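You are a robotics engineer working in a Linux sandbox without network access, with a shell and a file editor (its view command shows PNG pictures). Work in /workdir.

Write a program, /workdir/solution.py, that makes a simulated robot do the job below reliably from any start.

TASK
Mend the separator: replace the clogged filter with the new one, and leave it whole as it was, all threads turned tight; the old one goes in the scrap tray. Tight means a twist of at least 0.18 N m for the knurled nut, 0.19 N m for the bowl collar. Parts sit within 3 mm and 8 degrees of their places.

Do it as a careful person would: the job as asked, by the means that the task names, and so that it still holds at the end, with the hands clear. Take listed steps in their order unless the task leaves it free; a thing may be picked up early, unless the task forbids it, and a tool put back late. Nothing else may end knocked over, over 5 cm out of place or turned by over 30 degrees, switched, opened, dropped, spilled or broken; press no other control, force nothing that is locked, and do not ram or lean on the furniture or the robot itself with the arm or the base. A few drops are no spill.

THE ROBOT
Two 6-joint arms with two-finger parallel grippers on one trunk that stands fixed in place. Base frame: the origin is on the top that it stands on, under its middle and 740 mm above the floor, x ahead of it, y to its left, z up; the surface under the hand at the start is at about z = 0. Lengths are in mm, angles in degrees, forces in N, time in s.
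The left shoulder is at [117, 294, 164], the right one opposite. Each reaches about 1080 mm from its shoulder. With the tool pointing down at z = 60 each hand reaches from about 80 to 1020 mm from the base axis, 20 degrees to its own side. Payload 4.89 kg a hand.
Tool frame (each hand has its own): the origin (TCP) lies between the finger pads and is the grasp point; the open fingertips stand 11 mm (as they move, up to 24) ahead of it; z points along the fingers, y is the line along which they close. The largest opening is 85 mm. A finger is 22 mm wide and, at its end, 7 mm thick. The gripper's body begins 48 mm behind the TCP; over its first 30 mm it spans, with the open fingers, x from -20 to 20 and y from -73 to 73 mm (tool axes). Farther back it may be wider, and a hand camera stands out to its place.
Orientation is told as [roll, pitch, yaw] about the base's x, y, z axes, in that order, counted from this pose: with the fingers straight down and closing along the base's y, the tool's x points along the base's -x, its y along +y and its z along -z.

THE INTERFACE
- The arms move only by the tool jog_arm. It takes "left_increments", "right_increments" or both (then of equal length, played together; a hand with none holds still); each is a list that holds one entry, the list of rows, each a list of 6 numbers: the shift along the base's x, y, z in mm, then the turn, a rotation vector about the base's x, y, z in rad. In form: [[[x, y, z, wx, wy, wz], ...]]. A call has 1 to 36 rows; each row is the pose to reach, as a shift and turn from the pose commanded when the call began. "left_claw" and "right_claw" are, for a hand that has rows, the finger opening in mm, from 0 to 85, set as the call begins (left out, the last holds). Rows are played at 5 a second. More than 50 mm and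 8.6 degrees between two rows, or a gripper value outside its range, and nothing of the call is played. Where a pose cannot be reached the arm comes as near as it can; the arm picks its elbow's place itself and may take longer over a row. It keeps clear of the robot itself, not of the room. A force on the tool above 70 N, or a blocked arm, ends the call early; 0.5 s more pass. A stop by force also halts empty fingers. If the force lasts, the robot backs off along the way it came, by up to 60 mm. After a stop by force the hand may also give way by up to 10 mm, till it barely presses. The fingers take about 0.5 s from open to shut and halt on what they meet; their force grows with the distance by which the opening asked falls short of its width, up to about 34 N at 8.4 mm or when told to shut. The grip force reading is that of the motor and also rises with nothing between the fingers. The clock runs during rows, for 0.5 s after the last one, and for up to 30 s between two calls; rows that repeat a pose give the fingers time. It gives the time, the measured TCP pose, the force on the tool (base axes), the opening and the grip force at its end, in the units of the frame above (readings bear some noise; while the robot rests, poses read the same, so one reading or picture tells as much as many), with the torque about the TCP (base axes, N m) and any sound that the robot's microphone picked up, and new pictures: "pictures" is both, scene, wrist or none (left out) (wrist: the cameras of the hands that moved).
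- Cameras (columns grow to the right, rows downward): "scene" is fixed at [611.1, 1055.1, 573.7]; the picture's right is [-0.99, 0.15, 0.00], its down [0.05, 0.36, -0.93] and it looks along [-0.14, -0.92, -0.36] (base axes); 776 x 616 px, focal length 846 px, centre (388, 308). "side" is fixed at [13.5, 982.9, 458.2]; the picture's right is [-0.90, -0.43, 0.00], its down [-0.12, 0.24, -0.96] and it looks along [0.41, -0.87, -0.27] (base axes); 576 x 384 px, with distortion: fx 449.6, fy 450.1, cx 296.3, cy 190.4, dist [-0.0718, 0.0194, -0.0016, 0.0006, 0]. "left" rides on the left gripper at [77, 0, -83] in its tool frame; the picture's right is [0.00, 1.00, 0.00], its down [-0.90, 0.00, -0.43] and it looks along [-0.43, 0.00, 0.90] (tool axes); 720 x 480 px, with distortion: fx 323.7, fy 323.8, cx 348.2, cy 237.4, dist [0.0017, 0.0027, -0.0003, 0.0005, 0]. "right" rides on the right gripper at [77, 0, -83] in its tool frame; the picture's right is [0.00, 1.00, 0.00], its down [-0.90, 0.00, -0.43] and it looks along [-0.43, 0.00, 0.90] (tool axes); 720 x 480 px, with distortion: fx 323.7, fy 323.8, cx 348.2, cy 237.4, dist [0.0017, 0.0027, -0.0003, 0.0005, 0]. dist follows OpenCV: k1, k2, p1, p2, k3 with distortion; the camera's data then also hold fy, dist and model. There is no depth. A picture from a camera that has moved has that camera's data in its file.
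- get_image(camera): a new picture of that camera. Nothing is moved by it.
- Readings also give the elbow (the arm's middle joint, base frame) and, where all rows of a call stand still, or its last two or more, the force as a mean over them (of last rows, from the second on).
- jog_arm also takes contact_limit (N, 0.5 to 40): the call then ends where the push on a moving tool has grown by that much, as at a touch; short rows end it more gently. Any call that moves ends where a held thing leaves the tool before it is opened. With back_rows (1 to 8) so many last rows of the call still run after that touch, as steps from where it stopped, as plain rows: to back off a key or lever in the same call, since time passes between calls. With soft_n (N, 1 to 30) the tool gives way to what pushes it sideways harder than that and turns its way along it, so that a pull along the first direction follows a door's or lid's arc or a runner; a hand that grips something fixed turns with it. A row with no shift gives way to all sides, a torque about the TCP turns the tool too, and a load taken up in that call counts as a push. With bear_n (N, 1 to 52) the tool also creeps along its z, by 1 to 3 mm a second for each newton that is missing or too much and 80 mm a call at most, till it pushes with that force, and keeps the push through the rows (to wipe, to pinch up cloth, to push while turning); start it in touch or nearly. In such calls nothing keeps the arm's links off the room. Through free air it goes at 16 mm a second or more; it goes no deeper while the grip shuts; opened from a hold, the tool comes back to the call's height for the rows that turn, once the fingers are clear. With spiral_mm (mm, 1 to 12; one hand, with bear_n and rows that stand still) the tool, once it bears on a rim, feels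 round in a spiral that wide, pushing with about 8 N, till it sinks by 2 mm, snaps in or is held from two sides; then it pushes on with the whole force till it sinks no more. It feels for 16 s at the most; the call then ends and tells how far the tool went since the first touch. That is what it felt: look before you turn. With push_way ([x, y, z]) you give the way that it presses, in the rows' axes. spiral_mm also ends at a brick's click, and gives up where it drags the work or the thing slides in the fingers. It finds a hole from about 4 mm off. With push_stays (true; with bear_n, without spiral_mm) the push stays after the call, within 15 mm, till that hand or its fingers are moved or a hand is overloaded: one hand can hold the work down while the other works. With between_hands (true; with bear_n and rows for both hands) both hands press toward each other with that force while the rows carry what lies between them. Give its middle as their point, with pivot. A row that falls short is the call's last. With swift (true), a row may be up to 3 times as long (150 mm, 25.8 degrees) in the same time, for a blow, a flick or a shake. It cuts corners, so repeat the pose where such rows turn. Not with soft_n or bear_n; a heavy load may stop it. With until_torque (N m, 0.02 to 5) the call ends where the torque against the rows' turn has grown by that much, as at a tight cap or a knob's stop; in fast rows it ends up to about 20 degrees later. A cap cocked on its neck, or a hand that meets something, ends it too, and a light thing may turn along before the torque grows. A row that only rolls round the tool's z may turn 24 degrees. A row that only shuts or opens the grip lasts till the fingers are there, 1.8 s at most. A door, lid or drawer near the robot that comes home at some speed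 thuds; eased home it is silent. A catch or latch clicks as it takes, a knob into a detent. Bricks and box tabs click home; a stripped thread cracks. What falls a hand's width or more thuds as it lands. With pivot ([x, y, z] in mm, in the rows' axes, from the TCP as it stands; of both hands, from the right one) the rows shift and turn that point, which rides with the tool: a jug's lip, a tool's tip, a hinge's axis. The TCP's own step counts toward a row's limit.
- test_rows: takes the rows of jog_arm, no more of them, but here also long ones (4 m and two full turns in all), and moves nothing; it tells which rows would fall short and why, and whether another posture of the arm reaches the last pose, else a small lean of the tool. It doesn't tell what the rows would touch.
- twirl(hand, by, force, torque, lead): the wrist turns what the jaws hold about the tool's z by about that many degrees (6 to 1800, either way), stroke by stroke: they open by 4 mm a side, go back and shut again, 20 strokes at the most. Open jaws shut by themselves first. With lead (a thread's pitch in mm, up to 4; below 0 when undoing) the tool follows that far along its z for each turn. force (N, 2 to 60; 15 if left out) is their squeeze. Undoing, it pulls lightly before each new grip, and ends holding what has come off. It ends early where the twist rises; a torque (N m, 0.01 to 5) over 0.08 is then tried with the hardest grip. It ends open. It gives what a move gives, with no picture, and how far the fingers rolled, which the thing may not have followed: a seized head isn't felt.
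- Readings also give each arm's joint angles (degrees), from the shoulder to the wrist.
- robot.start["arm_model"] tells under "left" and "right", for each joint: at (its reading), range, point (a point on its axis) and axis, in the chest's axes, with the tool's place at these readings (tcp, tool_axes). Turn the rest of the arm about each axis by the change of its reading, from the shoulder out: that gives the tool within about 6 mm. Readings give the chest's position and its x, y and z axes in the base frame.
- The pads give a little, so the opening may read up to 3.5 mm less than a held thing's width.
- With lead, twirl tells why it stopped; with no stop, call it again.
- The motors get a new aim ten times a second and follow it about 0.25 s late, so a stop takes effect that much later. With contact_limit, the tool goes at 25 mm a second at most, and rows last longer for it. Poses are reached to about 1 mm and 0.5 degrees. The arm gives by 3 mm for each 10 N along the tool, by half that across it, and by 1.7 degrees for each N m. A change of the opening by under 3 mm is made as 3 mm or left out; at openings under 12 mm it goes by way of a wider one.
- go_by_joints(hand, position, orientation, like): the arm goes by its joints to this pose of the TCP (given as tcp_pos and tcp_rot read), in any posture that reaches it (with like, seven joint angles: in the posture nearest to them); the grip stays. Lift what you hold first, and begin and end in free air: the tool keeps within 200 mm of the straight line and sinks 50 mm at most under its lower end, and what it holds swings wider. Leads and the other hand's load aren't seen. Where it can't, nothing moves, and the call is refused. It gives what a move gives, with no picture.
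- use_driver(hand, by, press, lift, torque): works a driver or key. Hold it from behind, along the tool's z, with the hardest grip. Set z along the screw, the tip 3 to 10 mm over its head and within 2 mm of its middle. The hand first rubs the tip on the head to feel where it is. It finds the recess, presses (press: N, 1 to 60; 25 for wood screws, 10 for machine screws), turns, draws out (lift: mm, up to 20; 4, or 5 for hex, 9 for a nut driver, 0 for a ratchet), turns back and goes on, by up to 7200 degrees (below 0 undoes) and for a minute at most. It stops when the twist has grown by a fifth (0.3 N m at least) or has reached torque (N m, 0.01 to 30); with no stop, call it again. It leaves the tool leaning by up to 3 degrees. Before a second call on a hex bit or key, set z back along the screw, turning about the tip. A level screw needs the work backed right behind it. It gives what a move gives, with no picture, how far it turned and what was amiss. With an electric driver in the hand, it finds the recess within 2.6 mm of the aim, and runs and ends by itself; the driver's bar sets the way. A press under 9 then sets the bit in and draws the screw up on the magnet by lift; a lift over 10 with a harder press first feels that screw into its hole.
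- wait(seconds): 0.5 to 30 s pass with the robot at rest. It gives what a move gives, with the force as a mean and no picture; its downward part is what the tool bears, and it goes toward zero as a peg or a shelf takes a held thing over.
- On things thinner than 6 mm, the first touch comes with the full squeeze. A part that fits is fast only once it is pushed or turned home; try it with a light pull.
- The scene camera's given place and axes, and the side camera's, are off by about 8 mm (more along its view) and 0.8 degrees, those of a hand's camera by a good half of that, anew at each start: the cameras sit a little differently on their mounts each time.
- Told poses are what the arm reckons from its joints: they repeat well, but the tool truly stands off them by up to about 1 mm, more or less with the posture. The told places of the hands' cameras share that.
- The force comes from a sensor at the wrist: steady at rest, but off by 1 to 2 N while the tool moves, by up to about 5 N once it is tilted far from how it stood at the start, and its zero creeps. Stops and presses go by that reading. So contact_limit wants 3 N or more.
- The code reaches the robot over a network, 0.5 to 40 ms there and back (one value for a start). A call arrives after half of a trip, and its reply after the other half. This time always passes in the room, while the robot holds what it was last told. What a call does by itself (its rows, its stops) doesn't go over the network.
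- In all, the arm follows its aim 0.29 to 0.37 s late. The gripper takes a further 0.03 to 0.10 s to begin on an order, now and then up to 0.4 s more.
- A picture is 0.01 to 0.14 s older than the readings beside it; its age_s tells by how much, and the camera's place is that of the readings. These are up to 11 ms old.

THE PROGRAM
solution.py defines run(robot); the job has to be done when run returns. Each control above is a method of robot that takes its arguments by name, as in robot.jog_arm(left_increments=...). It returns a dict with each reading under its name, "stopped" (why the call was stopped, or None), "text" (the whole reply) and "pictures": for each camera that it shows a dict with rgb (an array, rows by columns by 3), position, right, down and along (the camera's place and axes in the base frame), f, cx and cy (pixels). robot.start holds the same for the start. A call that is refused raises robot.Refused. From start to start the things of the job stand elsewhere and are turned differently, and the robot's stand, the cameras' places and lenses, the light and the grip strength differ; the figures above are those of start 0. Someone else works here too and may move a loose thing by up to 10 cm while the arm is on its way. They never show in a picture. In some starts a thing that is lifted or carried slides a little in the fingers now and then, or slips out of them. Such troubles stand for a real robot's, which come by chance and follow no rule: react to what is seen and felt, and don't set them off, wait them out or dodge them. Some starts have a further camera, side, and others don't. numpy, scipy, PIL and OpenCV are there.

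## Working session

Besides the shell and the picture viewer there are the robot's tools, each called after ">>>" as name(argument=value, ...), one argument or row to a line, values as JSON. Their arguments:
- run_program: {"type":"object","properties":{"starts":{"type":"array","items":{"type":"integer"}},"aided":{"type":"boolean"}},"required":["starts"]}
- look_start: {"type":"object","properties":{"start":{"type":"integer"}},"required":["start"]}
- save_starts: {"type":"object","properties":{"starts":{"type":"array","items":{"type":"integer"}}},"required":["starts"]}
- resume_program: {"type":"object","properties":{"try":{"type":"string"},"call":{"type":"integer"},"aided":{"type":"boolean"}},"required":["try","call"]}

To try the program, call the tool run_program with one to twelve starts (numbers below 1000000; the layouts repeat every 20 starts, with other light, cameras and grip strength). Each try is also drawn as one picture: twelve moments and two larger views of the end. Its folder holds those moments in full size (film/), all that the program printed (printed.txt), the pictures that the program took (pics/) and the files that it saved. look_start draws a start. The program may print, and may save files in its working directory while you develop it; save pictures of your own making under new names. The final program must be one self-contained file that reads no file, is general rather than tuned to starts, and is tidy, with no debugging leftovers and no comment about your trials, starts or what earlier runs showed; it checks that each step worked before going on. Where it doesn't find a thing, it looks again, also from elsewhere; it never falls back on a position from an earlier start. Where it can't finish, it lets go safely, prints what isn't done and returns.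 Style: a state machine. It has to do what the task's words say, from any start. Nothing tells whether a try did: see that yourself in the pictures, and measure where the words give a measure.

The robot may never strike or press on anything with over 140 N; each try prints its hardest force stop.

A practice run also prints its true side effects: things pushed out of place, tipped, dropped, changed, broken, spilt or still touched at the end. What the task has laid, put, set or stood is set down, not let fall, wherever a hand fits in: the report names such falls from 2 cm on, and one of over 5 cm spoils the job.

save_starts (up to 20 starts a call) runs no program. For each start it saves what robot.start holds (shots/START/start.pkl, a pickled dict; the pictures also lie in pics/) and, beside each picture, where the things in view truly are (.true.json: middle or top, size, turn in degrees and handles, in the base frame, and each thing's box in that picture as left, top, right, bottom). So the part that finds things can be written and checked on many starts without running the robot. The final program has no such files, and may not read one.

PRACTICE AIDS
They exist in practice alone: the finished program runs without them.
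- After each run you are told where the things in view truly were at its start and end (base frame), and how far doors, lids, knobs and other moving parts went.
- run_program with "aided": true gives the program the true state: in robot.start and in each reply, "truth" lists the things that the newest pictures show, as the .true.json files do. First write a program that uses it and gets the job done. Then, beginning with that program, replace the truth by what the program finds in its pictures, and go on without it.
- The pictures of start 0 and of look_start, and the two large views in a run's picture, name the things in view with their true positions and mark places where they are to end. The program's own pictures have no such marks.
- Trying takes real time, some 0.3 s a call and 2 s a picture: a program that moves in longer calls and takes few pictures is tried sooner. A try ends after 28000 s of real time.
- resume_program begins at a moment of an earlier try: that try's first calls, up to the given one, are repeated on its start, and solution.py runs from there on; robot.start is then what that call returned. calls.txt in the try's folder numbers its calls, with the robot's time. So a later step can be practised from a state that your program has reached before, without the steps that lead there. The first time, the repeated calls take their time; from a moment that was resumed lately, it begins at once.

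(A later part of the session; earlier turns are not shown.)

```bash
cd /workdir && cat src/e_bench.py
```

```text
# ----------------------------------------------------------------------------- bench

LOOKOUTS = [upright(xy, 400.0, yaw) for xy, yaw in
            (((280, 40), 0), ((380, 60), 0), ((300, -100), 0), ((340, 40), 90), ((340, 40), -90))]
YAWS = sorted(np.arange(-105.0, 196.0, 15.0), key=abs)


class Bench:
    """What is known of the table, and how the right hand looks at it and moves things on it."""

    def __init__(self, robot):
        self.arm = Arm(robot, "right")
        self.mount, self.gains = np.zeros(6), np.ones(3)
        self.board = self.plate = self.tray = self.hub = None
        self.stack = [OLD, BAFFLE, NUT, BOWL]       # what is on the head, from below
        self.loose = {}                             # part: where it was last seen
        self.held = self.grip = None                # the part in the hand, and its pose in tool axes

    # Getting about.

    def posts(self, but=None):
        """All that the hand has to keep off, as upright posts (x, y, radius, top)."""
        grid = PLAN[::3, ::3].reshape(-1, 2)
        posts = [(*self.hub, 40, 52), (*self.hub, 26, 76), (*self.hub, 24, self.summit())]
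        posts += [(*(self.hub + side * heading(self.plate.yaw + 90)), 9, 42) for side in (-45, 45)]
        posts += [(*xy, 3, PLATE_Z) for xy in grid[self.plate.depth(grid) > 0]]
        posts += [(*xy, 3, TRAY_RIM_Z) for xy in grid[np.abs(self.tray.depth(grid) - 3) < 3.5]]
        for part, pose in self.loose.items():
            if part is BOWL and but is not BOWL:
                posts += [(*pose.point(h)[:2], 29, pose.point(h)[2] + 15) for h in (10, 45, 80)]
            elif part is not but:
                posts.append((*pose.point(part.middle)[:2], part.radius + 2, pose.point(part.middle)[2] + 16))
        back = self.board.centre[0] + self.board.size[0] / 2 + 12
        posts += [(back + z / 2.9, y, 0, z) for z in range(0, 280, 20) for y in self.hub[1] + np.arange(-260, 261, 20)]
        return np.array(posts, float)

    def summit(self):
        return BOWL.seat + BOWL.height if BOWL in self.stack else STEM_TOP

    def safe_height(self):
        """The TCP height at which hand and load pass over everything."""
        load = self.grip.foot[2] + (12 if self.held is BOWL else 2) if self.held else 0.0
        return self.summit() + max(24.0, load) + 10

    def route(self, goal):
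        here, height = self.arm.aim, self.safe_height()
        if apart(here, goal) < 6 and np.abs(here[3:] - goal[3:]).max() < 6:
            return [goal]
        legs = [raised(pose, max(0.0, height - pose[2])) for pose in (here, goal)]
        return [leg for leg, low in zip(legs, (here, goal)) if leg[2] > low[2]] + [goal]

    def travel(self, goal, **options):
        self.arm.move(*self.route(goal), **options)

    def best_pose(self, poses, opening, but=None, least=2.0):
        """Of tool poses, in order of liking, the first in reach that leaves the hand room."""
        posts = self.posts(but)
        gaps = [min(clearance(pose, opening, posts), 10.0) for pose in poses]
        for index in np.argsort(-np.floor(gaps), kind="stable"):
            if gaps[index] >= least and self.arm.can_reach(self.route(poses[index])):
                return poses[index]
        return None

    def look(self, goal=None):
        if goal is not None:
            self.travel(goal)
        return View(self.arm.picture(), self.mount, self.gains)

    # Finding the separator, the tray and the parts.

    def survey(self):
        """Find the board, the separator's plate and the tray from above."""
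        for lookout in LOOKOUTS:
            self.arm.move(raised(self.arm.aim, max(0.0, 300 - self.arm.aim[2])), lookout)
            self.gains = white_balance(View(self.arm.picture()))
            view = View(self.arm.reply["pictures"]["right"], self.mount, self.gains)
            self.board, self.tray = find_board(view), find_tray(view)
            self.plate = self.board and find_plate(view, self.board)
            if self.plate and self.tray:
                self.hub = self.plate.centre.copy()
                return view
        raise Trouble("the separator and the scrap tray are not both to be seen")

    def note(self, view, part):
        """Keep in mind where a picture shows a loose part."""
        found = patches(view, part, BOARD_Z + part.height * 0.7, self.search_area(part))
        if found:
            self.loose[part] = Pose(at(found[0], BOARD_Z), UP)

    def search_area(self, part):
        area = (PLAN[..., 0] < self.board.centre[0] + self.board.size[0] / 2 + 20) & (self.board.depth(PLAN) > -160)
        return area & (self.plate.depth(PLAN) < 0)

    def sight_drain(self, view, reach):
        return sight(view, BOWL, Pose(at(self.hub, BOWL.seat), UP), reach, [(NUT, Pose(at(self.hub, NUT.seat), UP))])

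    def calibrate(self):
        """Learn how the camera sits on the hand from views of the drain.  True if they agree."""
        views, sightings = [], []
        for offset, z, yaw in (((0, 0), 270, 0), ((50, -60), 205, 0), ((50, 60), 205, 0), ((0, 0), 190, -90),
                               ((0, 0), 190, 180), ((0, 0), 190, 90), ((0, 0), 190, 0)):
            pose = upright(self.hub + offset, z, yaw)
            if not self.arm.can_reach([pose]):
                continue
            view = self.look(pose)
            drain = self.sight_drain(view, 32)
            if drain:
                views.append(view)
                sightings.append(drain)
            if len(views) == 1 and drain:
                self.hub = drain.foot[:2]
        if len(views) < 5:
            return False
        mount, hub, misses = calibrate(views, sightings)
        if np.sort(misses)[4] > 1.2 or misses[-1] > 1.2:
            return False
        self.mount, self.hub = mount, hub
        return True

    def centre_on_hub(self):
        """Measure the separator's axis anew, on the drain or on the stem's end.  Gives the picture."""
        for attempt, yaw in enumerate((0, 90, 0, -90)):
            aside = 0.0 if self.held is None else 40.0 if self.held is BOWL else 18.0
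            view = self.look(upright(self.hub + aside * heading(yaw), self.safe_height() + 3, yaw))
            if BOWL in self.stack:
                found = self.sight_drain(view, 20)
            else:
                beside = [(part, Pose(at(self.hub, part.seat), UP)) for part in self.stack[-1:]]
                found = sight(view, STEM, Pose(at(self.hub, 0), UP), 12, beside)
            if found:
                self.hub = found.foot[:2]
                return view
            if attempt == 1:
                self.survey()
        raise Trouble("the separator is not to be seen")

    def examine(self, part, xy):
        """The pose of a part near `xy`, from two sides, or None."""
        views, points = [], []
        level = BOARD_Z + (part.middle + part.height) / 2
        for yaws in ((105.0, 75.0, -75.0, -105.0), (0.0, 15.0, -15.0, 30.0)):
            height = max(self.safe_height(), level + 90)
            pose = self.best_pose([upright(xy, height, yaw) for yaw in yaws], self.arm.opening, part)
            if pose is None:
                return None
            view = self.look(pose)
            found = patches(view, part, level, np.linalg.norm(PLAN - xy, axis=-1) < 45)
            if not found:
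                return None
            views.append(view)
            points.append(at(found[0], level))
        pose = fit_freely(views, part, crossing([v.eye for v in views], points))
        middle = pose.point(part.middle)
        level = fit(views, part, Pose(at(middle, self.floor_at(middle)), UP), LEVEL)
        pose = level if level.support > pose.support - 0.12 else pose
        return pose if pose.support > 0.5 else None

    def floor_at(self, xy):
        for box, z in ((self.tray, TRAY_FLOOR_Z), (self.plate, PLATE_Z), (self.board, BOARD_Z)):
            if box.depth(xy) > 0:
                return z
        return 0.0

    def on_stem(self, view, part):
        """The pose of a part that a picture shows on the stem, or None."""
        poses = [Pose(at(self.hub, z), UP) for z in np.arange(part.seat - 2, STEM_TOP + 1, 1.5)]
        pose = max(poses, key=lambda p: likeness(view, part, p))
        pose = fit([view], part, pose, (((1, 0, 0), 0.2), ((0, 1, 0), 0.5), ((0, 0, 1), 3.0)), reaches=(4, 3, 2, 2))
        return pose if pose.support > 0.45 and likeness(view, part, pose) > 0.3 else None

    def locate(self, part):
        """Find a loose part: where it was last seen, or else anywhere on the table."""
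        if part in self.loose:
            pose = self.examine(part, self.loose.pop(part).point(part.middle)[:2])
            if pose:
                self.loose[part] = pose
                return pose
        for lookout in LOOKOUTS:
            view = self.look(lookout)
            self.tray = find_tray(view) or self.tray
            for xy in patches(view, part, BOARD_Z + (part.middle + part.height) / 2, self.search_area(part))[:3]:
                pose = self.examine(part, xy)
                if pose:
                    self.loose[part] = pose
                    return pose
        raise Trouble(f"the {part.name} is not to be found")

    def free_spot(self, part):
        """A clear place on the board for a part, with the yaw at which the hand has room there."""
        radius, room = (29.0, 55.0) if part is BOWL else (part.radius, 30.0)
        grid = PLAN[::4, ::4].reshape(-1, 2)
        grid = grid[self.board.depth(grid) > radius + 14]
        posts = self.posts(part)
        margin = np.where(posts[:, 3] > 90, 25, 0)
        gaps = (np.linalg.norm(grid[:, None] - posts[:, :2], axis=-1) - posts[:, 2] - margin).min(1) - radius
        merit = np.minimum(gaps, room) - 0.2 * np.linalg.norm(grid - self.hub, axis=1) - 1e3 * (self.tray.depth(grid) > 0)
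        for _ in range(12):
            xy = grid[merit.argmax()]
            poses = [standing(self.grip, at(xy, BOARD_Z), yaw) for yaw in (0.0, 90.0, -90.0)]
            pose = self.best_pose(poses, part.width + 18, part, 8.0)
            if pose is not None:
                return xy, pose[5]
            merit[np.linalg.norm(grid - xy, axis=1) < 35] -= 1e3
        raise Trouble(f"there is no room for the {part.name}")

    # Taking and placing.

    def close_on(self, part, pose):
        """Shut the fingers on a part that has the given pose.  True if they hold it."""
        self.arm.set_fingers(0)
        if abs(self.arm.opening - part.width) > 3:
            self.arm.set_fingers(part.width + 18)
            return False
        tool = self.arm.measured()
        axes = tool_axes(tool[3:])
        foot, axis = axes.T @ (pose.foot - tool[:3]), axes.T @ pose.axis
        self.held, self.grip = part, Pose(foot * [1, 0, 1], unit(axis * [1, 0, 1]))
        self.arm.holding = True
        return True

    def let_go(self):
        self.arm.set_fingers(min(85.0, self.arm.opening + 16))
        self.held = self.grip = None

    def check_grip(self, view):
        """Measure how the held part sits in the fingers."""
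        tool = self.arm.measured()
        axes = tool_axes(tool[3:])
        pose = Pose(tool[:3] + axes @ self.grip.foot, axes @ self.grip.axis)
        shape = HUNG_BOWL if self.held is BOWL else self.held
        shifts, tilts = [(axes[:, 0], 3.0), (axes[:, 1], 0.5), (axes[:, 2], 3.0)], [(axes[:, 1], 6.0)]
        found = max((fit([view], shape, Pose(pose.foot + way * axes[:, 0], pose.axis), shifts, tilts)
                     for way in (0, -3, 3, -6, 6)), key=lambda p: p.support)
        seen = self.seen_grip = Pose(axes.T @ (found.foot - tool[:3]), axes.T @ found.axis, found.support)
        if np.linalg.norm(seen.foot - self.grip.foot) > 2.5 or np.linalg.norm(seen.axis - self.grip.axis) > 0.06:
            self.grip = seen

    def take_off(self, part):
        """Lift the topmost part off the separator."""
        for _ in range(3):
            self.centre_on_hub()
            seat = Pose(at(self.hub, part.seat), UP)
            goal = gripping(part, seat, 0.0)
            self.travel(upright(self.hub, self.safe_height()), claw=part.width + 18)
            if not self.arm.feel(goal, 8.0, 5.0) and self.close_on(part, seat):
                self.lift_off(part)
                return
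        raise Trouble(f"the {part.name} cannot be gripped")

    def lift_off(self, part):
        self.stack.remove(part)
        self.arm.move(self.arm.shifted([0, 0, 6]), step=3.0)
        self.rise()
        self.check_grip(self.look())

    def pick_up(self, part):
        """Take a loose part from the table."""
        for _ in range(6):
            pose = self.locate(part)
            opening = part.width + 18
            goal = self.best_pose([gripping(part, pose, yaw) for yaw in YAWS], opening, part)
            if goal is None:
                raise Trouble(f"the hand has no room at the {part.name}")
            self.travel(backed(goal, part.height - part.grip + 45), claw=opening)
            found = sight(self.look(), part, pose, 12)
            if found is None:
                continue
            goal = gripping(part, found, goal[5])
            self.arm.move(backed(goal, part.height - part.grip + 32))
            if not self.arm.feel(goal, 6.0, 4.0) and self.close_on(part, found):
                del self.loose[part]
                self.arm.move(self.arm.shifted([0, 0, 20]), step=10.0)
                self.check_grip(self.look())
                return
        raise Trouble(f"the {part.name} cannot be picked up")

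    def lower(self, xy, floor, yaw):
        """Stand the held part on a level and let go.  False if it met something higher up."""
        part = self.held
        self.check_grip(self.look(standing(self.grip, at(xy, floor + 26), yaw)))
        if not self.arm.feel(standing(self.grip, at(xy, floor + 6), yaw), 5.0, 4.0):
            self.arm.feel(standing(self.grip, at(xy, floor - 10), yaw), 4.0, 1.5)
        if self.foot_height() > floor + 5:
            return False
        self.let_go()
        self.loose[part] = Pose(at(xy, floor), UP)
        self.arm.move(self.arm.shifted([0, 0, part.height - part.grip + 35]), step=15.0)
        return True

    def foot_height(self):
        tool = self.arm.measured()
        return tool[2] + (tool_axes(tool[3:]) @ self.grip.foot)[2]

    def set_aside(self):
        """Stand the held part on a free place of the board."""
        for _ in range(3):
            xy, yaw = self.free_spot(self.held)
            if self.lower(xy, BOARD_Z, yaw):
                return
        raise Trouble(f"the {self.held.name} cannot be set down")

    def put_on(self, depth):
        """Slip the held part over the stem until its foot is at `depth` or lower."""
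        part = self.held
        for offset in (0.0, 0.0, 0.8, -0.8, 1.6, -1.6):
            self.check_grip(self.centre_on_hub())
            xy = self.hub + [offset, 0]
            self.arm.move(standing(self.grip, at(xy, STEM_TOP + (6 if part is not BOWL else 16)), 0.0), step=15.0)
            self.arm.rest()
            self.arm.aim = self.arm.measured()
            self.arm.move(standing(self.grip, at(xy, STEM_TOP + (3 if part is not BOWL else 13)), 0.0))
            if self.sink(part.seat - 4, depth):
                self.stack.append(part)
                return
            self.rise()
        raise Trouble(f"the {part.name} does not go on")

    def sink(self, deepest, enough):
        """Feel straight down, again after each touch that lets it on.  True if the foot got low enough."""
        for _ in range(6):
            before = self.foot_height()
            self.arm.feel(raised(self.arm.aim, deepest - before), 5.0, 2.0)
            if self.foot_height() < enough or before - self.foot_height() < 0.7:
                break
        return self.foot_height() < enough

    def fetch(self, part):
        """Get a part into the hand from wherever it is."""
        if self.held is not part:
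            (self.take_off if part in self.stack else self.pick_up)(part)

    def account_for(self, part):
        """After a part has slipped from the fingers: has it come down on the stem?"""
        self.arm.set_fingers(part.width + 18)
        self.held = self.grip = None
        self.loose[part] = Pose(at(self.arm.aim, BOARD_Z), UP)
        self.rise()
        self.arm.robot.wait(seconds=1.0)
        if apart(self.arm.aim, self.hub) < 30:
            view = self.look(upright(self.hub, 190))
            if self.on_stem(view, part):
                self.stack.append(part)
                del self.loose[part]

    def rise(self):
        self.arm.move(raised(self.arm.aim, max(0.0, self.safe_height() - self.arm.aim[2])), step=20.0)
```

```bash
cd /workdir && cat src/f_job.py dev/debug.py
```

```text
# ------------------------------------------------------------------------------- job

class Job(Bench):
    """The state machine.  Each state does one step, checks it and names the next."""

    STATES = ("prepare", "undo_collar", "remove_bowl", "remove_nut", "remove_baffle", "scrap_filter",
              "fit_filter", "fit_baffle", "fit_nut", "fit_bowl", "tighten_collar", "inspect")

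    def __init__(self, robot):
        super().__init__(robot)
        self.idle_arm = Arm(robot, "left")

    # Threads.

    def grasp_thread(self, thread, yaw, undone):
        """Come in along the fingers to a threaded part."""
        pose = thread.pose(self.hub, yaw, undone)
        self.travel(backed(pose, 70 if thread.tilt else 25), claw=thread.width + 15)
        if self.arm.feel(pose, 8.0, 5.0):
            self.leave_thread(thread)
            raise Trouble(f"the hand cannot get at the {thread.name}")

    def leave_thread(self, thread):
        self.arm.set_fingers(thread.width + 15)
        self.held = self.grip = None
        self.arm.move(backed(self.arm.aim, 70 if thread.tilt else 25), step=20.0)

    def squeeze(self, thread):
        self.arm.set_fingers(0)
        if abs(self.arm.opening - thread.width) > 3:
            raise Trouble(f"the fingers do not hold the {thread.name}")

    def stroke(self, thread, start, end, undone, stride=None, **options):
        """Turn from one yaw to another, following the thread's pitch."""
        count = int(np.ceil(abs(end - start) / (stride or thread.stride)))
        yaws = np.linspace(start, end, count + 1)[1:]
        return self.arm.play([thread.pose(self.hub, yaw, undone + yaw - start) for yaw in yaws], **options)

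    def swing_back(self, thread, start, end, undone):
        self.arm.set_fingers(thread.width + 12)
        count = int(np.ceil(abs(end - start) / thread.stride))
        self.arm.play([thread.pose(self.hub, yaw, undone) for yaw in np.linspace(start, end, count + 1)])

    def comes_free(self):
        """Pull lightly: a part that is off its thread follows without resisting."""
        self.arm.rest()
        pose, before, low = self.arm.aim, self.arm.force[2], self.arm.measured()[2]
        self.arm.play([raised(pose, h) for h in (1, 2, 2, 2, 2)])
        self.pull = before - self.arm.force[2], self.arm.measured()[2] - low
        self.arm.play([raised(pose, 1), pose])
        return self.pull[0] < 2.5

    def unscrew(self, thread):
        """Undo a threaded part; it ends free and in the fingers."""
        low, high = thread.sweep
        self.centre_on_hub()
        self.grasp_thread(thread, low, 0.0)
        undone = 0.0
        while undone < 2.5 * thread.travel:
            self.squeeze(thread)
            self.stroke(thread, low, high, undone)
            undone += high - low
            if undone > 0.8 * thread.travel and self.comes_free():
                return
            self.swing_back(thread, high, low, undone)
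        raise Trouble(f"the {thread.name} does not come undone")

    def screw_down(self, thread, undone):
        """Run a threaded part down and tighten it; the open hand is about it."""
        low, high = thread.sweep
        yaws = np.arange(low, high + 1, 12.0) if thread.tilt else [self.arm.aim[5]]
        slack = []
        for yaw in yaws:
            self.arm.move(thread.pose(self.hub, yaw, undone))
            slack.append(self.arm.twist_at(self.arm.aim, self.hub))
        self.swing_back(thread, yaws[-1], high, undone)
        brisk, peak, strained = True, 0.0, 0.0
        while undone > -1.5 * thread.travel:
            self.squeeze(thread)
            yaw = high
            if brisk and undone > thread.creep + 10:
                end = max(low, high - (undone - thread.creep))
                brisk = self.stroke(thread, high, end, undone - 120, until_torque=thread.watch)
                yaw = self.arm.aim[5]
                undone -= high - yaw
            twist = 0.0
            while yaw > low + 1 and peak < thread.goal:
                step = min(yaw - low, 4.0 if twist > 0.08 or not brisk else 8.0)
                yaw, undone = yaw - step, undone - step
                loaded = self.arm.twist_at(thread.pose(self.hub, yaw, undone), self.hub)
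                twist = loaded - np.interp(yaw, yaws, slack)
                peak = max(peak, twist)
                strained += step * (twist > 0.1)
                self.log_twist(yaw, undone, twist)
                if strained > 45 and peak > thread.needed * 1.25:
                    return undone
            if peak >= thread.goal:
                self.arm.set_fingers(thread.width + 12)
                peak = loaded - self.arm.twist_at(self.arm.aim, self.hub)
                self.log_twist(yaw, 9999, peak)
                if peak > (thread.needed + thread.goal) / 2:
                    return undone
            self.swing_back(thread, yaw, high, undone)
        raise Trouble(f"the {thread.name} does not get tight")

    def log_twist(self, *a):
        pass

    # States.

    def prepare(self):
        self.idle_arm.move(raised(self.idle_arm.aim, max(0.0, 400 - self.idle_arm.aim[2])), upright((620, 560), 400))
        for _ in range(3):
            view = self.survey()
            if self.calibrate():
                view.remount(self.mount)
                self.note(view, NEW)
                return "undo_collar"
        raise Trouble("the camera cannot be calibrated on the separator")

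    def undo_collar(self):
        self.unscrew(COLLAR_THREAD)
        self.leave_thread(COLLAR_THREAD)
        return "remove_bowl"

    def remove_bowl(self):
        if BOWL in self.stack:
            self.take_off(BOWL)
            self.set_aside()
        return "remove_nut"

    def remove_nut(self):
        if NUT in self.stack:
            self.unscrew(NUT_THREAD)
            self.close_on(NUT, Pose(at(self.hub, NUT.seat + 7.4), UP))
            self.lift_off(NUT)
            self.set_aside()
        return "remove_baffle"

    def remove_baffle(self):
        if BAFFLE in self.stack:
            self.take_off(BAFFLE)
            self.set_aside()
        return "scrap_filter"

    def scrap_filter(self):
        self.fetch(OLD)
        for _ in range(4):
            tray = find_tray(self.look(upright(self.tray.centre + [50, 0], 200)))
            if tray is None:
                hub = self.hub
                self.survey()
                self.hub = hub
                continue
            self.tray = tray
            poses = [standing(self.grip, at(self.tray.centre, TRAY_FLOOR_Z), yaw) for yaw in YAWS]
            pose = self.best_pose(poses, OLD.width + 18)
            if self.lower(self.tray.centre, TRAY_FLOOR_Z, pose[5]):
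                return "fit_filter"
        raise Trouble("the clogged filter cannot be set in the tray")

    def fit_part(self, part, depth):
        if part not in self.stack:
            self.fetch(part)
            self.put_on(depth)
            self.let_go()
            self.rise()
        if part is not BOWL:
            self.on_stem(self.centre_on_hub(), part)

    def fit_filter(self):
        self.fit_part(NEW, NEW.seat + 2)
        return "fit_baffle"

    def fit_baffle(self):
        self.fit_part(BAFFLE, BAFFLE.seat + 2)
        return "fit_nut"

    def fit_nut(self):
        self.fit_part(NUT, STEM_TOP - 4)
        self.grasp_thread(NUT_THREAD, 0.0, NUT_THREAD.travel)
        self.screw_down(NUT_THREAD, NUT_THREAD.travel)
        self.leave_thread(NUT_THREAD)
        self.on_stem(self.centre_on_hub(), NUT)
        return "fit_bowl"

    def fit_bowl(self):
        self.fit_part(BOWL, BOWL.seat + 2)
        return "tighten_collar"

    def tighten_collar(self):
        self.centre_on_hub()
        self.grasp_thread(COLLAR_THREAD, COLLAR_THREAD.sweep[0], COLLAR_THREAD.travel)
        self.screw_down(COLLAR_THREAD, COLLAR_THREAD.travel)
        self.leave_thread(COLLAR_THREAD)
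        return "inspect"

    def inspect(self):
        self.look(upright(self.hub, 280))
        return "done"

    def run(self):
        state, drops = self.STATES[0], 0
        while state != "done":
            try:
                try:
                    state = getattr(self, state)()
                except Dropped:
                    drops += 1
                    self.account_for(self.held)
                    if drops > 8:
                        raise Trouble("things keep slipping from the fingers")
            except Trouble as trouble:
                print(f"Not done: {', '.join(self.STATES[self.STATES.index(state):])} ({trouble!r})")
                self.rise_after()
                return

    def rise_after(self):
        self.arm.holding = False
        self.arm.move(raised(self.arm.aim, 100))
        self.look()


def run(robot):
    Job(robot).run()


# ---- practice logging
import functools, time as _time
np.set_printoptions(precision=1, suppress=True, linewidth=200)
_N = [0, 0]; _LOG = open('log.txt', 'w')
def _log(*a):
    print(f'{_N[0]}/{_N[1]}', *a, file=_LOG, flush=True)
def _fmt(v):
    if isinstance(v, Pose): return f"P({v.foot} t{v.tilt:.1f} ax{np.round(v.axis[:2]*57.3,1)} s{v.support:.2f})"
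    if isinstance(v, (Part, Thread)): return v.name
    if isinstance(v, View): return 'view'
    if isinstance(v, (tuple, list)): return '(' + ' '.join(map(_fmt, v)) + ')'
    if isinstance(v, float): return f"{v:.2f}"
    return str(v)
class _Spy:
    def __init__(s, r): s._r = r; s.start = r.start; s.Refused = r.Refused; s.seen = {}
    def __getattr__(s, n):
        def f(**k):
            o = getattr(s._r, n)(**k); _N[0] += 1
            if n == 'test_rows': return o
            _N[1] += 'right' in (o.get('pictures') or {})
            h = 'left' if 'left_increments' in k else 'right'
            heard = [l for l in o['text'].split('\n') if 'heard' in l]
            if o.get('stopped') or heard: _log('   !', o.get('clock'), (o.get('stopped') or '').replace('(right hand): ', '').replace('the force on the tool changed by as much as was asked', 'touch')[:(25 if 'as was asked' in (o.get('stopped') or '') else 150)], heard, o.get(h + '_tcp_pos'), o.get(h + '_ft_force'), o.get(h + '_grip_width'))
            if o.get('pictures') and o.get('truth'):
                for t in o['truth']:
                    if 'centre' not in t: continue
                    now = (t['centre'], t['tilt']); old = s.seen.get(t['name'])
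                    if old is None or np.abs(np.subtract(now[0], old[0])).max() > 1.5 or abs(now[1] - old[1]) > 1.5:
                        if old is not None or t['name'] in ('new filter', 'separator head', 'scrap tray'): _log('   T', t['name'], now, 'yaw', t['yaw'], 'tcp', o.get(h + '_tcp_pos'))
                        s.seen[t['name']] = now
            return o
        return f
def _wrap(cls, name, after=None):
    g = getattr(cls, name)
    @functools.wraps(g)
    def f(self, *a, **k):
        if name in Job.STATES: _log('==', name, self.arm.reply['clock'])
        r = g(self, *a, **k)
        if name not in Job.STATES: _log('  ', name, _fmt(a), '->', _fmt(r), after(self) if after else '')
        return r
    setattr(cls, name, f)
EXPERIMENT = True
def _yaw(self, name):
    o = self.arm.robot.get_image(camera='scene')
    return {t['name'][:9]: t['yaw'] for t in o.get('truth', []) if t['name'] in (name, 'separator head')}
def _break(self, th, y0):
    base = self.arm.twist_at(self.arm.aim, self.hub); self.squeeze(th)
    _log('   X break', th.name, [round(base - self.arm.twist_at(th.pose(self.hub, y0 + k, 0), self.hub), 2) for k in np.arange(1.5, 16, 1.5)], _yaw(self, th.name))
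_unscrew = Job.unscrew
def _exp(self, th):
    if EXPERIMENT and th.name not in self.__dict__.setdefault('_did', []):
        self._did.append(th.name)
        self.centre_on_hub()
        if th is NUT_THREAD:
            for yaw in (180, 90, -90):
                v = self.look(upright(self.hub, 164, yaw)); a = sight(v, STEM, Pose(at(self.hub, 0), UP), 8); b = sight(v, NUT, Pose(at(self.hub, 113), UP), 8)
                _log('   X stem', yaw, a and a.foot[:2] - self.hub, b and b.foot[:2] - self.hub)
        y0 = 40.0; self.grasp_thread(th, y0, 0.0)
        _log('   X first', _yaw(self, th.name)); _break(self, th, y0)
        self.stroke(th, y0 + 15, y0 + 60, 15); self.swing_back(th, y0 + 60, 0.0, 60)
        self.screw_down(th, 60.0); self.swing_back(th, self.arm.aim[5], y0, 0)
        _log('   X again', _yaw(self, th.name)); _break(self, th, y0); self.leave_thread(th)
    return _unscrew(self, th)
Job.unscrew = _exp
_TW = []
Job.log_twist = lambda s, yaw, u, t: _TW.append(f"{u:.0f}:{t:.2f}")
def _tw(s):
    r = ' '.join(_TW[-16:]); n = len(_TW); _TW.clear(); return f"n{n} {r}"
for _n in Job.STATES: _wrap(Job, _n)
for _n, _a in dict(calibrate=lambda s: f"{s.hub} mount {s.mount.round(5).tolist()} gains {s.gains.round(3).tolist()}", centre_on_hub=lambda s: s.hub, examine=None, free_spot=None,
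                   close_on=lambda s: f"w{s.arm.opening} {_fmt(s.grip)}", check_grip=lambda s: _fmt(s.seen_grip), lower=None, put_on=lambda s: s.foot_height(), sink=lambda s: s.foot_height(),
                   comes_free=lambda s: _fmt(s.pull), screw_down=_tw, on_stem=None, account_for=None).items():
    if hasattr(Job, _n): _wrap(Job, _n, _a)
_run = run
def run(robot):
    _run(_Spy(robot))
```

View /workdir/start0/pics/000_scene.png

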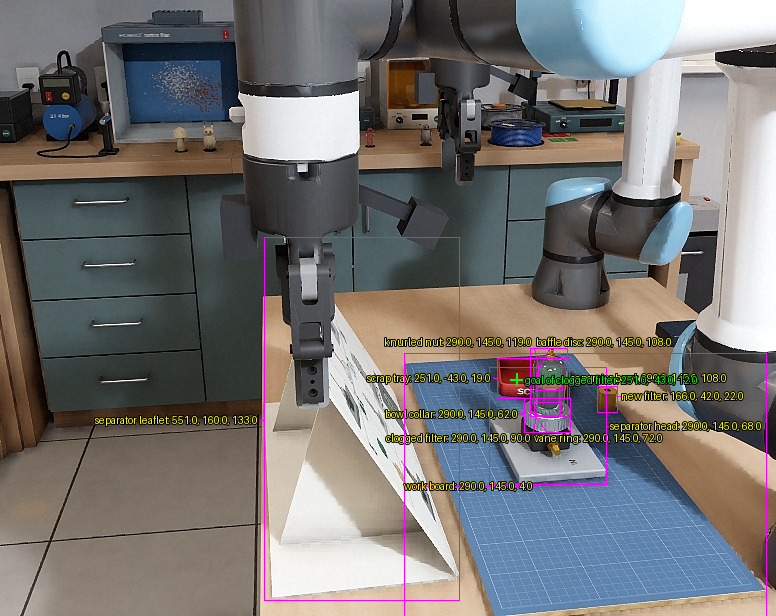

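```bash
cd /workdir && ls; ls runs; cat dev/vis.py dev/mkdata.py; ls runs/016_start1; cat runs/016_start1/log.txt | cut -c1-220
```

```text
__pycache__
data
dev
layouts.txt
m_left.png
m_right.png
m_scene.png
mk.sh
pics
runs
shots
solution.py
src
start0
v.png
v2.png
002_start0
003_start0
004_start0
005_start0
006_start0
007_start0
008_start0
009_start0
010_start0
011_start0
012_start0
013_start0
014_start0
014_start10
014_start11
014_start14
014_start3
014_start7
015_start0
016_start1
016_start10
016_start11
016_start12
016_start2
016_start3
016_start4
016_start5
016_start6
016_start7
016_start8
016_start9
import sys,pickle,glob,types,json
import numpy as np,cv2
def load(*parts):
    m=types.ModuleType('sol'); sys.modules['sol']=m
    src=''.join(open(f).read() for f in sorted(glob.glob('/workdir/src/*.py')))
    exec(compile(src,'sol','exec'),m.__dict__); return m
def png(f):
    d=json.load(open(f[:-4]+'.json')); d['rgb']=cv2.imread(f)[:,:,::-1].copy(); return d
def draw(S,view,items,half=50,size=240,centre=None):
    part,pose=items[0]
    c=view.project(pose.point(part.middle)) if centre is None else np.array(centre,float)
    k=size/(2*half)
    M=np.float32([[k,0,size/2-k*c[0]],[0,k,size/2-k*c[1]]])
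    im=cv2.warpAffine(view.picture['rgb'],M,(size,size),flags=cv2.INTER_CUBIC)
    for part,pose in items:
        for p in view.project(S.outline(part,pose,view.eye)[0]):
            q=(p-c)*k+size/2; cv2.circle(im,(int(q[0]*8),int(q[1]*8)),8,(255,0,255),-1,cv2.LINE_AA,3)
    return im
def sheet(ims,cols,out='/workdir/v.png'):
    ims=list(ims)
    while len(ims)%cols: ims.append(ims[0]*0)
    cv2.imwrite(out,np.vstack([np.hstack(ims[i:i+cols]) for i in range(0,len(ims),cols)])[:,:,::-1])
def runview(S,run,n):
    import re
    log=open(f'/workdir/runs/{run}/log.txt').read()
    m=re.findall(r'mount (\[.*?\]) gains (\[.*?\])',log)[-1]
    p=png(sorted(glob.glob(f'/workdir/runs/{run}/pics/*_right.png'),key=lambda f:int(f.split('/')[-1].split('_')[0]))[n])
    v=S.View(p,np.array(eval(m[0])),eval(m[1]))
    # told tool pose from the camera's told pose
    C=np.array([[0,-0.9028,-0.4301],[1,0,0],[0,-0.4301,0.9028]])
    v.tool_axes=v.told_axes@C.T
    v.tcp=np.array(p['position'])-v.tool_axes@np.array([77,0,-83.])
    return v
# gather (view, part, pose) samples from logs: close looks, in-hand looks and looks at the stem
from vis import *
import re,sys
S=load(); P={p.name:p for p in (S.OLD,S.NEW,S.BAFFLE,S.NUT,S.BOWL)}
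out=[]
num=lambda s:np.array([float(x) for x in s.split()])
for run in sorted(glob.glob('/workdir/runs/016_*')):
    r=run.split('/')[-1]; held=None; stack=['clogged filter','baffle disc','knurled nut','bowl']; state=None;nom=None
    for l in open(run+'/log.txt'):
        n=int(l.split()[0].split('/')[1])
        if '==' in l: state=l.split()[2]
        m=re.search(r'close_on \((.*?) P\(\[(.*?)\] t(\S+) .*True w\S+ P\(\[(.*?)\]',l)
        if m:
            held=m[1]; nom=num(m[4]); f=num(m[2])
            if f[2]<30 and float(m[3])==0: out.append((r,n,held,'close',f)); out.append((r,n-1,held,'far',f)); out.append((r,n-2,held,'far2',f))
            elif f[2]>60 and held!='knurled nut': out.append((r,n,held,'stem',f))
        m=re.search(r'check_grip.* P\(\[(.*?)\]',l)
        if m and np.linalg.norm(num(m[1])-nom)<3.6: out.append((r,n,held,'hand',nom))
pickle.dump(out,open('/workdir/data/samples.pkl','wb')); print(len(out))
import collections
st=collections.defaultdict(list)
for r,n,name,kind,f in out:
    if name=='bowl': continue
    v=runview(S,r,n); p=P[name]
    pose=S.Pose(v.tcp+v.tool_axes@f,-v.tool_axes[:,2]) if kind=='hand' else S.Pose(f,S.UP)
    a=np.linspace(0,6.28,24)[:,None]; ring=np.c_[np.cos(a),np.sin(a),0*a]
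    px=v.project(pose.point(p.height)+9*ring); h=v.sample(v.hsv,px[None])[0]
    st[name,'top'].append(np.median(h,0))
    near=S.unit((v.eye-pose.foot)*[1,1,0]); px=v.project(pose.point(np.linspace(.3,.7,5)[:,None]*p.height)+p.radius*near); st[name,'side'].append(np.median(v.sample(v.hsv,px[None])[0],0))
np.set_printoptions(precision=2,suppress=True,linewidth=170)
for k,a in st.items():
    print(k,len(a),*[c+str(np.percentile(np.array(a)[:,i],[0,5,50,95,100])) for i,c in enumerate('HSV')])
for s in range(1,13):
    v=runview(S,f'016_start{s}',1); print(s,np.median(v.hsv[v.colour('blue')>.9],0),np.percentile(v.hsv[v.colour('blue')>.5][:,1],2).round(2),np.percentile(v.hsv[:250][(np.abs(v.hsv[:250,:,0]-30)<12)][:,1],[50,95]),end=' | ')
calls.txt
film
film.png
log.txt
pics
printed.txt
solution.py
0/0 == prepare 0.0
3/1    T new filter ([240.0, -83.0, 22.0], 0) yaw 150.0 tcp [279.7, 39.9, 400.3]
3/1    T separator head ([340.0, 95.0, 68.0], 0) yaw -90.0 tcp [279.7, 39.9, 400.3]
3/1    T scrap tray ([400.0, -125.0, 19.0], 0) yaw -90.0 tcp [279.7, 39.9, 400.3]
22/7    calibrate () -> True [340.   95.2] mount [0.41402, 1.65858, -2.70137, -0.00318, 0.00198, 0.00164] gains [1.006, 0.988, 0.994]
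22/7 == undo_collar 32.8
24/8    centre_on_hub () -> view [340.1  95. ]
27/8    X first {'bowl coll': -90.0, 'separator': -90.0}
40/8    X break bowl collar [0.21, 0.36, 0.32, 0.34, 0.28, 0.29, -0.06, -0.04, 0.02, -0.07] {'bowl coll': -79.0, 'separator': -90.0}
79/8    screw_down (bowl collar 60.00) -> 0.00 n10 52:0.06 44:0.10 40:0.05 32:0.05 24:0.11 20:0.04 12:-0.03 4:0.37 0:0.86 9999:0.80
82/8    X again {'bowl coll': -90.0, 'separator': -90.0}
95/8    X break bowl collar [-0.02, 0.24, 0.26, 0.29, 0.27, 0.03, -0.07, -0.07, -0.05, -0.09] {'bowl coll': -79.0, 'separator': -90.0}
99/9    centre_on_hub () -> view [340.1  95.4]
134/9    comes_free () -> False (6.06 0.10)
141/9    comes_free () -> True (0.60 1.10)
143/9 == remove_bowl 240.1
145/10    T bowl collar ([340.0, 95.0, 68.0], 0) yaw -74.0 tcp [340.2, 95.5, 189.9]
145/10    centre_on_hub () -> view [339.8  95.4]
148/10    close_on (bowl P([339.8  95.4  62. ] t0.0 ax[0. 0.] s0.00)) -> True w41.9 P([ 0.  -0.  56.6] t179.8 ax[-0.2 -0. ] s0.00)
151/11    T separator bowl ([339.0, 95.0, 195.0], 0) yaw -90.0 tcp [339.4, 95.4, 206.0]
151/11    T bowl collar ([339.0, 95.0, 148.0], 0) yaw -74.0 tcp [339.4, 95.4, 206.0]
151/11    check_grip (view) -> None P([ 0.5  0.3 56.8] t179.8 ax[-0.2 -0. ] s0.93)
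152/11    free_spot (bowl) -> ([336. 256.] 0.00) 
154/12    T separator bowl ([336.0, 256.0, 80.0], 0) yaw -90.0 tcp [336.1, 255.5, 90.9]
154/12    T bowl collar ([336.0, 255.0, 33.0], 0) yaw -74.0 tcp [336.1, 255.5, 90.9]
154/12    check_grip (view) -> None P([ 1.  -0.  56.2] t179.8 ax[-0.2 -0. ] s0.86)
156/12    ! 265.4 stopped in row 7 touch; t [] [336.3, 256.2, 64.9] [1.0, 0.5, 1.1] 41.9
158/12    lower ([336. 256.] 8.00 0.00) -> True 
158/12 == remove_nut 268.6
160/13    T separator bowl ([336.0, 256.0, 54.0], 0) yaw -90.0 tcp [339.0, 95.7, 163.8]
160/13    T bowl collar ([336.0, 256.0, 18.0], 0) yaw -74.0 tcp [339.0, 95.7, 163.8]
160/13    centre_on_hub () -> view [339.1  95.1]
162/14    X stem 180 [0.6 0. ] [ 0.7 -0. ]
164/15    X stem 90 [ 0.1 -0. ] [ 0.1 -0.2]
166/16    X stem -90 [0.4 0.3] [0.4 0.6]
169/16    X first {'knurled n': -90.0, 'separator': -90.0}
182/16    X break knurled nut [0.14, 0.18, 0.21, 0.16, 0.19, 0.11, 0.16, 0.16, -0.06, 0.02] {'knurled n': -80.0, 'separator': -90.0}
191/16    ! 326.0 stopped in row 6 the torque grew by the amount asked; the commanded pose is now the measured one [] [339.1, 95.3, 137.2] [0.6, 1.4, 1.2] 26.4
194/16    screw_down (knurled nut 60.00) -> 3.30 n2 3:0.31 9999:0.33
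197/16    X again {'knurled n': -97.0, 'separator': -90.0}
210/16    X break knurled nut [0.27, 0.38, 0.34, 0.11, 0.13, 0.21, 0.04, 0.07, 0.07, 0.02] {'knurled n': -83.0, 'separator': -90.0}
214/17    centre_on_hub () -> view [339.2  95.2]
245/17    comes_free () -> False (5.84 0.00)
252/17    comes_free () -> True (0.65 1.90)
253/17    close_on (knurled nut P([339.2  95.2 120.4] t0.0 ax[0. 0.] s0.00)) -> True w26.7 P([-0.3 -0.  23.7] t179.9 ax[0.1 0. ] s0.00)
256/18    T knurled nut ([339.0, 95.0, 144.0], 0) yaw -82.0 tcp [339.1, 94.9, 162.1]
256/18    check_grip (view) -> None P([-0.4  0.  24.8] t179.7 ax[-0.3 -0. ] s0.79)
257/18    free_spot (knurled nut) -> ([440.  96.] 90.00) 
259/19    T knurled nut ([439.0, 96.0, 40.0], 0) yaw -171.0 tcp [439.5, 96.4, 57.9]
259/19    check_grip (view) -> None P([-0.5  0.2 24.3] t179.7 ax[ 0.3 -0. ] s0.85)
261/19    ! 467.8 stopped in row 6 touch; t [] [440.7, 94.9, 32.0] [0.7, 1.0, 0.8] 26.7
263/19    lower ([440.  96.] 8.00 90.00) -> True 
263/19 == remove_baffle 470.4
265/20    T knurled nut ([440.0, 95.0, 14.0], 0) yaw -171.0 tcp [338.9, 95.5, 164.0]
265/20    centre_on_hub () -> view [339.  95.]
268/20    close_on (baffle disc P([339.  95. 104.] t0.0 ax[0. 0.] s0.00)) -> True w30.4 P([-0.2 -0.  25.4] t180.0 ax[0. 0.] s0.00)
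271/21    T baffle disc ([339.0, 95.0, 144.0], 0) yaw -81.0 tcp [338.7, 94.7, 164.4]
271/21    check_grip (view) -> None P([-1.7  0.5 27.1] t178.7 ax[1.3 0. ] s0.89)
272/21    free_spot (baffle disc) -> ([232.  96.] 0.00) 
274/22    T baffle disc ([232.0, 96.0, 39.0], 0) yaw -81.0 tcp [231.9, 96.2, 59.7]
274/22    check_grip (view) -> None P([-1.4  0.2 26.9] t179.7 ax[ 0.3 -0. ] s0.92)
276/22    ! 491.6 stopped in row 7 touch; t [] [231.9, 96.3, 33.3] [0.9, 0.4, 1.0] 30.4
278/22    lower ([232.  96.] 8.00 0.00) -> True 
278/22 == scrap_filter 494.2
280/23    T baffle disc ([232.0, 96.0, 13.0], 0) yaw -81.0 tcp [339.2, 94.6, 163.7]
280/23    centre_on_hub () -> view [339.1  95.1]
283/23    close_on (clogged filter P([339.1  95.1  76. ] t0.0 ax[0. 0.] s0.00)) -> True w26.1 P([ 0.2 -0.  31.6] t180.0 ax[0. 0.] s0.00)
286/24    T clogged filter ([339.0, 95.0, 148.0], 0) yaw -87.0 tcp [339.4, 95.5, 171.0]
286/24    check_grip (view) -> None P([ 0.1 -0.2 38.1] t179.1 ax[ 0.9 -0. ] s0.61)
288/25    T clogged filter ([445.0, -124.0, 177.0], 0) yaw -87.0 tcp [445.5, -124.2, 200.2]
291/26    T clogged filter ([400.0, -124.0, 53.0], 1) yaw -87.0 tcp [400.8, -123.7, 75.8]
291/26    check_grip (view) -> None P([-0.2 -0.  38.3] t179.0 ax[ 1. -0.] s0.58)
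293/26    ! 518.4 stopped in row 7 touch; t [] [400.6, -123.5, 49.3] [0.1, 0.7, 1.1] 26.1
295/26    lower ([ 400. -124.] 12.00 0.00) -> True 
295/26 == fit_filter 521.2
298/27    T clogged filter ([400.0, -124.0, 26.0], 0) yaw -87.0 tcp [240.0, -84.5, 160.3]
301/28    examine (new filter [240. -84.]) -> P([240.  -82.6   8. ] t0.0 ax[0. 0.] s0.95) 
307/29    close_on (new filter P([239.8 -82.5   8. ] t0.0 ax[0. 0.] s0.99)) -> True w26.1 P([ 0.6 -0.  31.1] t180.0 ax[0. 0.] s0.00)
309/30    T new filter ([240.0, -82.0, 41.0], 0) yaw 150.0 tcp [240.2, -82.2, 58.5]
309/30    check_grip (view) -> None P([ 0.3  0.1 32.3] t178.9 ax[-1.1  0. ] s0.78)
311/31    T new filter ([357.0, 95.0, 156.0], 0) yaw 150.0 tcp [357.6, 94.8, 173.2]
311/31    centre_on_hub () -> view [338.7  95.3]
311/31    check_grip (view) -> None P([ 0.4  0.  32.2] t179.7 ax[-0.3  0. ] s0.78)
315/31    ! 556.5 stopped in row 30 touch;  [] [339.4, 95.4, 107.1] [0.3, 1.1, 0.9] 26.1
315/31    sink (72.00 78.00) -> True 76.0
315/31    put_on (78.00) -> None 76.0
319/32    T new filter ([339.0, 95.0, 90.0], 0) yaw 150.0 tcp [338.5, 95.5, 163.9]
319/32    centre_on_hub () -> view [339.3  95.1]
319/32    on_stem (view new filter) -> P([339.3  95.5  74.9] t0.0 ax[0. 0.] s0.87) 
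319/32 == fit_baffle 561.6
325/34    examine (baffle disc [232.  96.]) -> P([232.4  96.3   8. ] t0.0 ax[0. 0.] s0.84) 
331/35    close_on (baffle disc P([231.9  96.4   8. ] t0.0 ax[0. 0.] s0.98)) -> True w30.4 P([ 0.1  0.  24.9] t179.6 ax[-0.4 -0. ] s0.00)
333/36    T baffle disc ([232.0, 96.0, 33.0], 0) yaw -81.0 tcp [232.2, 96.2, 52.9]
333/36    check_grip (view) -> None P([-0.5  0.2 26. ] t179.3 ax[-0.7  0. ] s0.86)
335/37    T baffle disc ([357.0, 95.0, 147.0], 1) yaw -81.0 tcp [357.1, 95.0, 167.2]
335/37    centre_on_hub () -> view [338.7  95.3]
335/37    check_grip (view) -> None P([-1.5  0.3 26.9] t178.2 ax[ 1.8 -0. ] s0.82)
339/37    ! 590.2 stopped in row 5 touch; t [] [337.5, 94.8, 152.0] [0.5, 1.0, 0.8] 30.4
340/37    ! 591.3 stopped in row 3 touch; t [] [337.5, 94.8, 152.0] [0.0, 1.1, 0.8] 30.4
340/37    sink (100.00 106.00) -> False 125.04391815360535
343/38    T baffle disc ([357.0, 95.0, 149.0], 0) yaw -81.0 tcp [356.8, 95.1, 168.8]
343/38    centre_on_hub () -> view [338.9  95.2]
343/38    check_grip (view) -> None P([-2.   0.3 27. ] t176.8 ax[ 3.2 -0. ] s0.82)
347/38    ! 599.7 stopped in row 5 touch; t [] [337.9, 94.5, 151.9] [0.8, 0.4, 0.5] 30.4
348/38    ! 600.8 stopped in row 3 touch; t [] [337.9, 94.5, 151.9] [1.0, 0.8, 0.6] 30.4
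348/38    sink (100.00 106.00) -> False 124.94215629677822
351/39    centre_on_hub () -> view [339.2  95.1]
351/39    check_grip (view) -> None P([-2.  -0.1 27.1] t176.8 ax[3.2 0. ] s0.85)
355/39    sink (100.00 106.00) -> True 102.14249763808903
355/39    put_on (106.00) -> None 102.14249763808903
359/40    T baffle disc ([339.0, 96.0, 109.0], 0) yaw -81.0 tcp [338.9, 95.5, 163.8]
359/40    centre_on_hub () -> view [339.2  95. ]
359/40    on_stem (view baffle disc) -> P([339.1  95.6 103.7] t0.0 ax[0. 0.] s0.84) 
359/40 == fit_nut 616.8
365/42    examine (knurled nut [440.  96.]) -> P([440.3  95.1   8. ] t0.0 ax[0. 0.] s0.91) 
371/43    close_on (knurled nut P([440.5  95.    8. ] t0.0 ax[0. 0.] s0.98)) -> True w26.7 P([-0.7 -0.  25.8] t179.9 ax[-0.1 -0. ] s0.00)
373/44    T knurled nut ([440.0, 95.0, 34.0], 0) yaw -171.0 tcp [439.6, 95.7, 53.4]
373/44    check_grip (view) -> None P([-1.2  0.  26.6] t179.3 ax[-0.7 -0. ] s0.76)
375/45    T knurled nut ([359.0, 94.0, 148.0], 0) yaw -126.0 tcp [358.1, 94.3, 168.0]
375/45    centre_on_hub () -> view [339.1  95.2]
375/45    check_grip (view) -> None P([-1.2  0.2 26.3] t179.7 ax[ 0.3 -0. ] s0.87)
379/45    ! 647.5 stopped in row 5 touch; t [] [339.0, 95.6, 151.9] [0.0, 1.4, 0.9] 26.7
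380/45    ! 649.1 stopped in row 5 touch; t [] [338.6, 95.1, 146.4] [0.1, 0.2, 0.5] 26.7
380/45    sink (109.00 123.00) -> True 120.5999964072742
380/45    put_on (123.00) -> None 120.5999964072742
384/46    T knurled nut ([339.0, 95.0, 126.0], 0) yaw -126.0 tcp [339.4, 95.6, 163.9]
384/46    centre_on_hub () -> view [343.7  95.8]
384/46    on_stem (view knurled nut) -> None 
420/46    ! 757.9 stopped in row 4 the torque grew by the amount asked; the commanded pose is now the measured one [] [343.0, 94.6, 137.0] [0.5, 0.9, 0.9] 26.1
488/46    screw_down (knurled nut 2140.00) -> -56.00 n65 2:0.03 -2:0.04 -6:0.07 -10:0.12 -14:0.16 -18:0.28 -20:0.22 -24:0.27 -28:0.27 -32:0.23 -36:0.21 -40:0.19 -44:0.15 -48:0.09 -52:0.22 -56:0.31
492/47    T vane ring ([342.0, 95.0, 72.0], 0) yaw -143.0 tcp [343.9, 95.6, 164.2]
492/47    T new filter ([343.0, 96.0, 90.0], 0) yaw 73.0 tcp [343.9, 95.6, 164.2]
492/47    T baffle disc ([343.0, 96.0, 108.0], 0) yaw 124.0 tcp [343.9, 95.6, 164.2]
492/47    T separator bowl ([337.0, 258.0, 54.0], 0) yaw -90.0 tcp [343.9, 95.6, 164.2]
492/47    T knurled nut ([343.0, 96.0, 119.0], 0) yaw -137.0 tcp [343.9, 95.6, 164.2]
492/47    T clogged filter ([400.0, -122.0, 26.0], 0) yaw -87.0 tcp [343.9, 95.6, 164.2]
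492/47    T separator head ([343.0, 96.0, 68.0], 0) yaw -88.0 tcp [343.9, 95.6, 164.2]
492/47    T work board ([340.0, 97.0, 4.0], 0) yaw -90.0 tcp [343.9, 95.6, 164.2]
492/47    T scrap tray ([401.0, -123.0, 19.0], 0) yaw -90.0 tcp [343.9, 95.6, 164.2]
492/47    centre_on_hub () -> view [343.2  95.7]
492/47    on_stem (view knurled nut) -> P([343.2  95.8 112.6] t0.0 ax[0. 0.] s0.94) 
492/47 == fit_bowl 855.1
498/49    examine (bowl [336. 256.]) -> P([336.7 257.8   8. ] t0.0 ax[0. 0.] s0.76) 
504/50    close_on (bowl P([336.6 257.9   8. ] t0.0 ax[0. 0.] s0.93)) -> True w41.9 P([-0.4 -0.  55.5] t179.9 ax[-0.1  0. ] s0.00)
506/51    T separator bowl ([336.0, 258.0, 74.0], 0) yaw -90.0 tcp [336.1, 258.0, 83.5]
506/51    T bowl collar ([337.0, 258.0, 27.0], 0) yaw -74.0 tcp [336.1, 258.0, 83.5]
506/51    check_grip (view) -> None P([-0.9  0.3 55.7] t179.8 ax[0.2 0. ] s0.78)
508/52    T separator bowl ([384.0, 96.0, 198.0], 0) yaw -90.0 tcp [383.2, 95.8, 207.5]
508/52    T bowl collar ([384.0, 96.0, 151.0], 0) yaw -74.0 tcp [383.2, 95.8, 207.5]
508/52    centre_on_hub () -> view [342.7  95.6]
508/52    check_grip (view) -> None P([-0.8  0.3 55.4] t179.7 ax[0.3 0. ] s0.83)
513/52    ! 894.5 stopped in row 7 touch; t [] [342.6, 96.1, 117.5] [0.5, 0.5, 0.7] 41.9
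513/52    sink (58.00 64.00) -> True 62.000916456645115
513/52    put_on (64.00) -> None 62.000916456645115
515/52 == tighten_collar 897.5
517/53    T separator bowl ([343.0, 96.0, 108.0], 0) yaw -90.0 tcp [342.3, 95.8, 189.7]
517/53    T bowl collar ([343.0, 96.0, 68.0], 0) yaw -74.0 tcp [342.3, 95.8, 189.7]
517/53    centre_on_hub () -> view [342.9  96. ]
607/53    screw_down (bowl collar 1120.00) -> -12.00 n27 76:0.10 72:0.04 64:0.03 56:0.01 48:0.02 40:0.18 32:0.14 28:0.08 24:0.03 16:-0.02 8:-0.03 0:0.22 -4:0.21 -8:0.11 -12:0.65 9999:0.60
609/53 == inspect 1066.3
611/54    T knurled nut ([343.0, 94.0, 119.0], 0) yaw -137.0 tcp [343.4, 95.6, 281.5]
611/54    T bowl collar ([343.0, 94.0, 61.0], 0) yaw -126.0 tcp [343.4, 95.6, 281.5]
611/54    T separator head ([343.0, 94.0, 68.0], 0) yaw -88.0 tcp [343.4, 95.6, 281.5]
```

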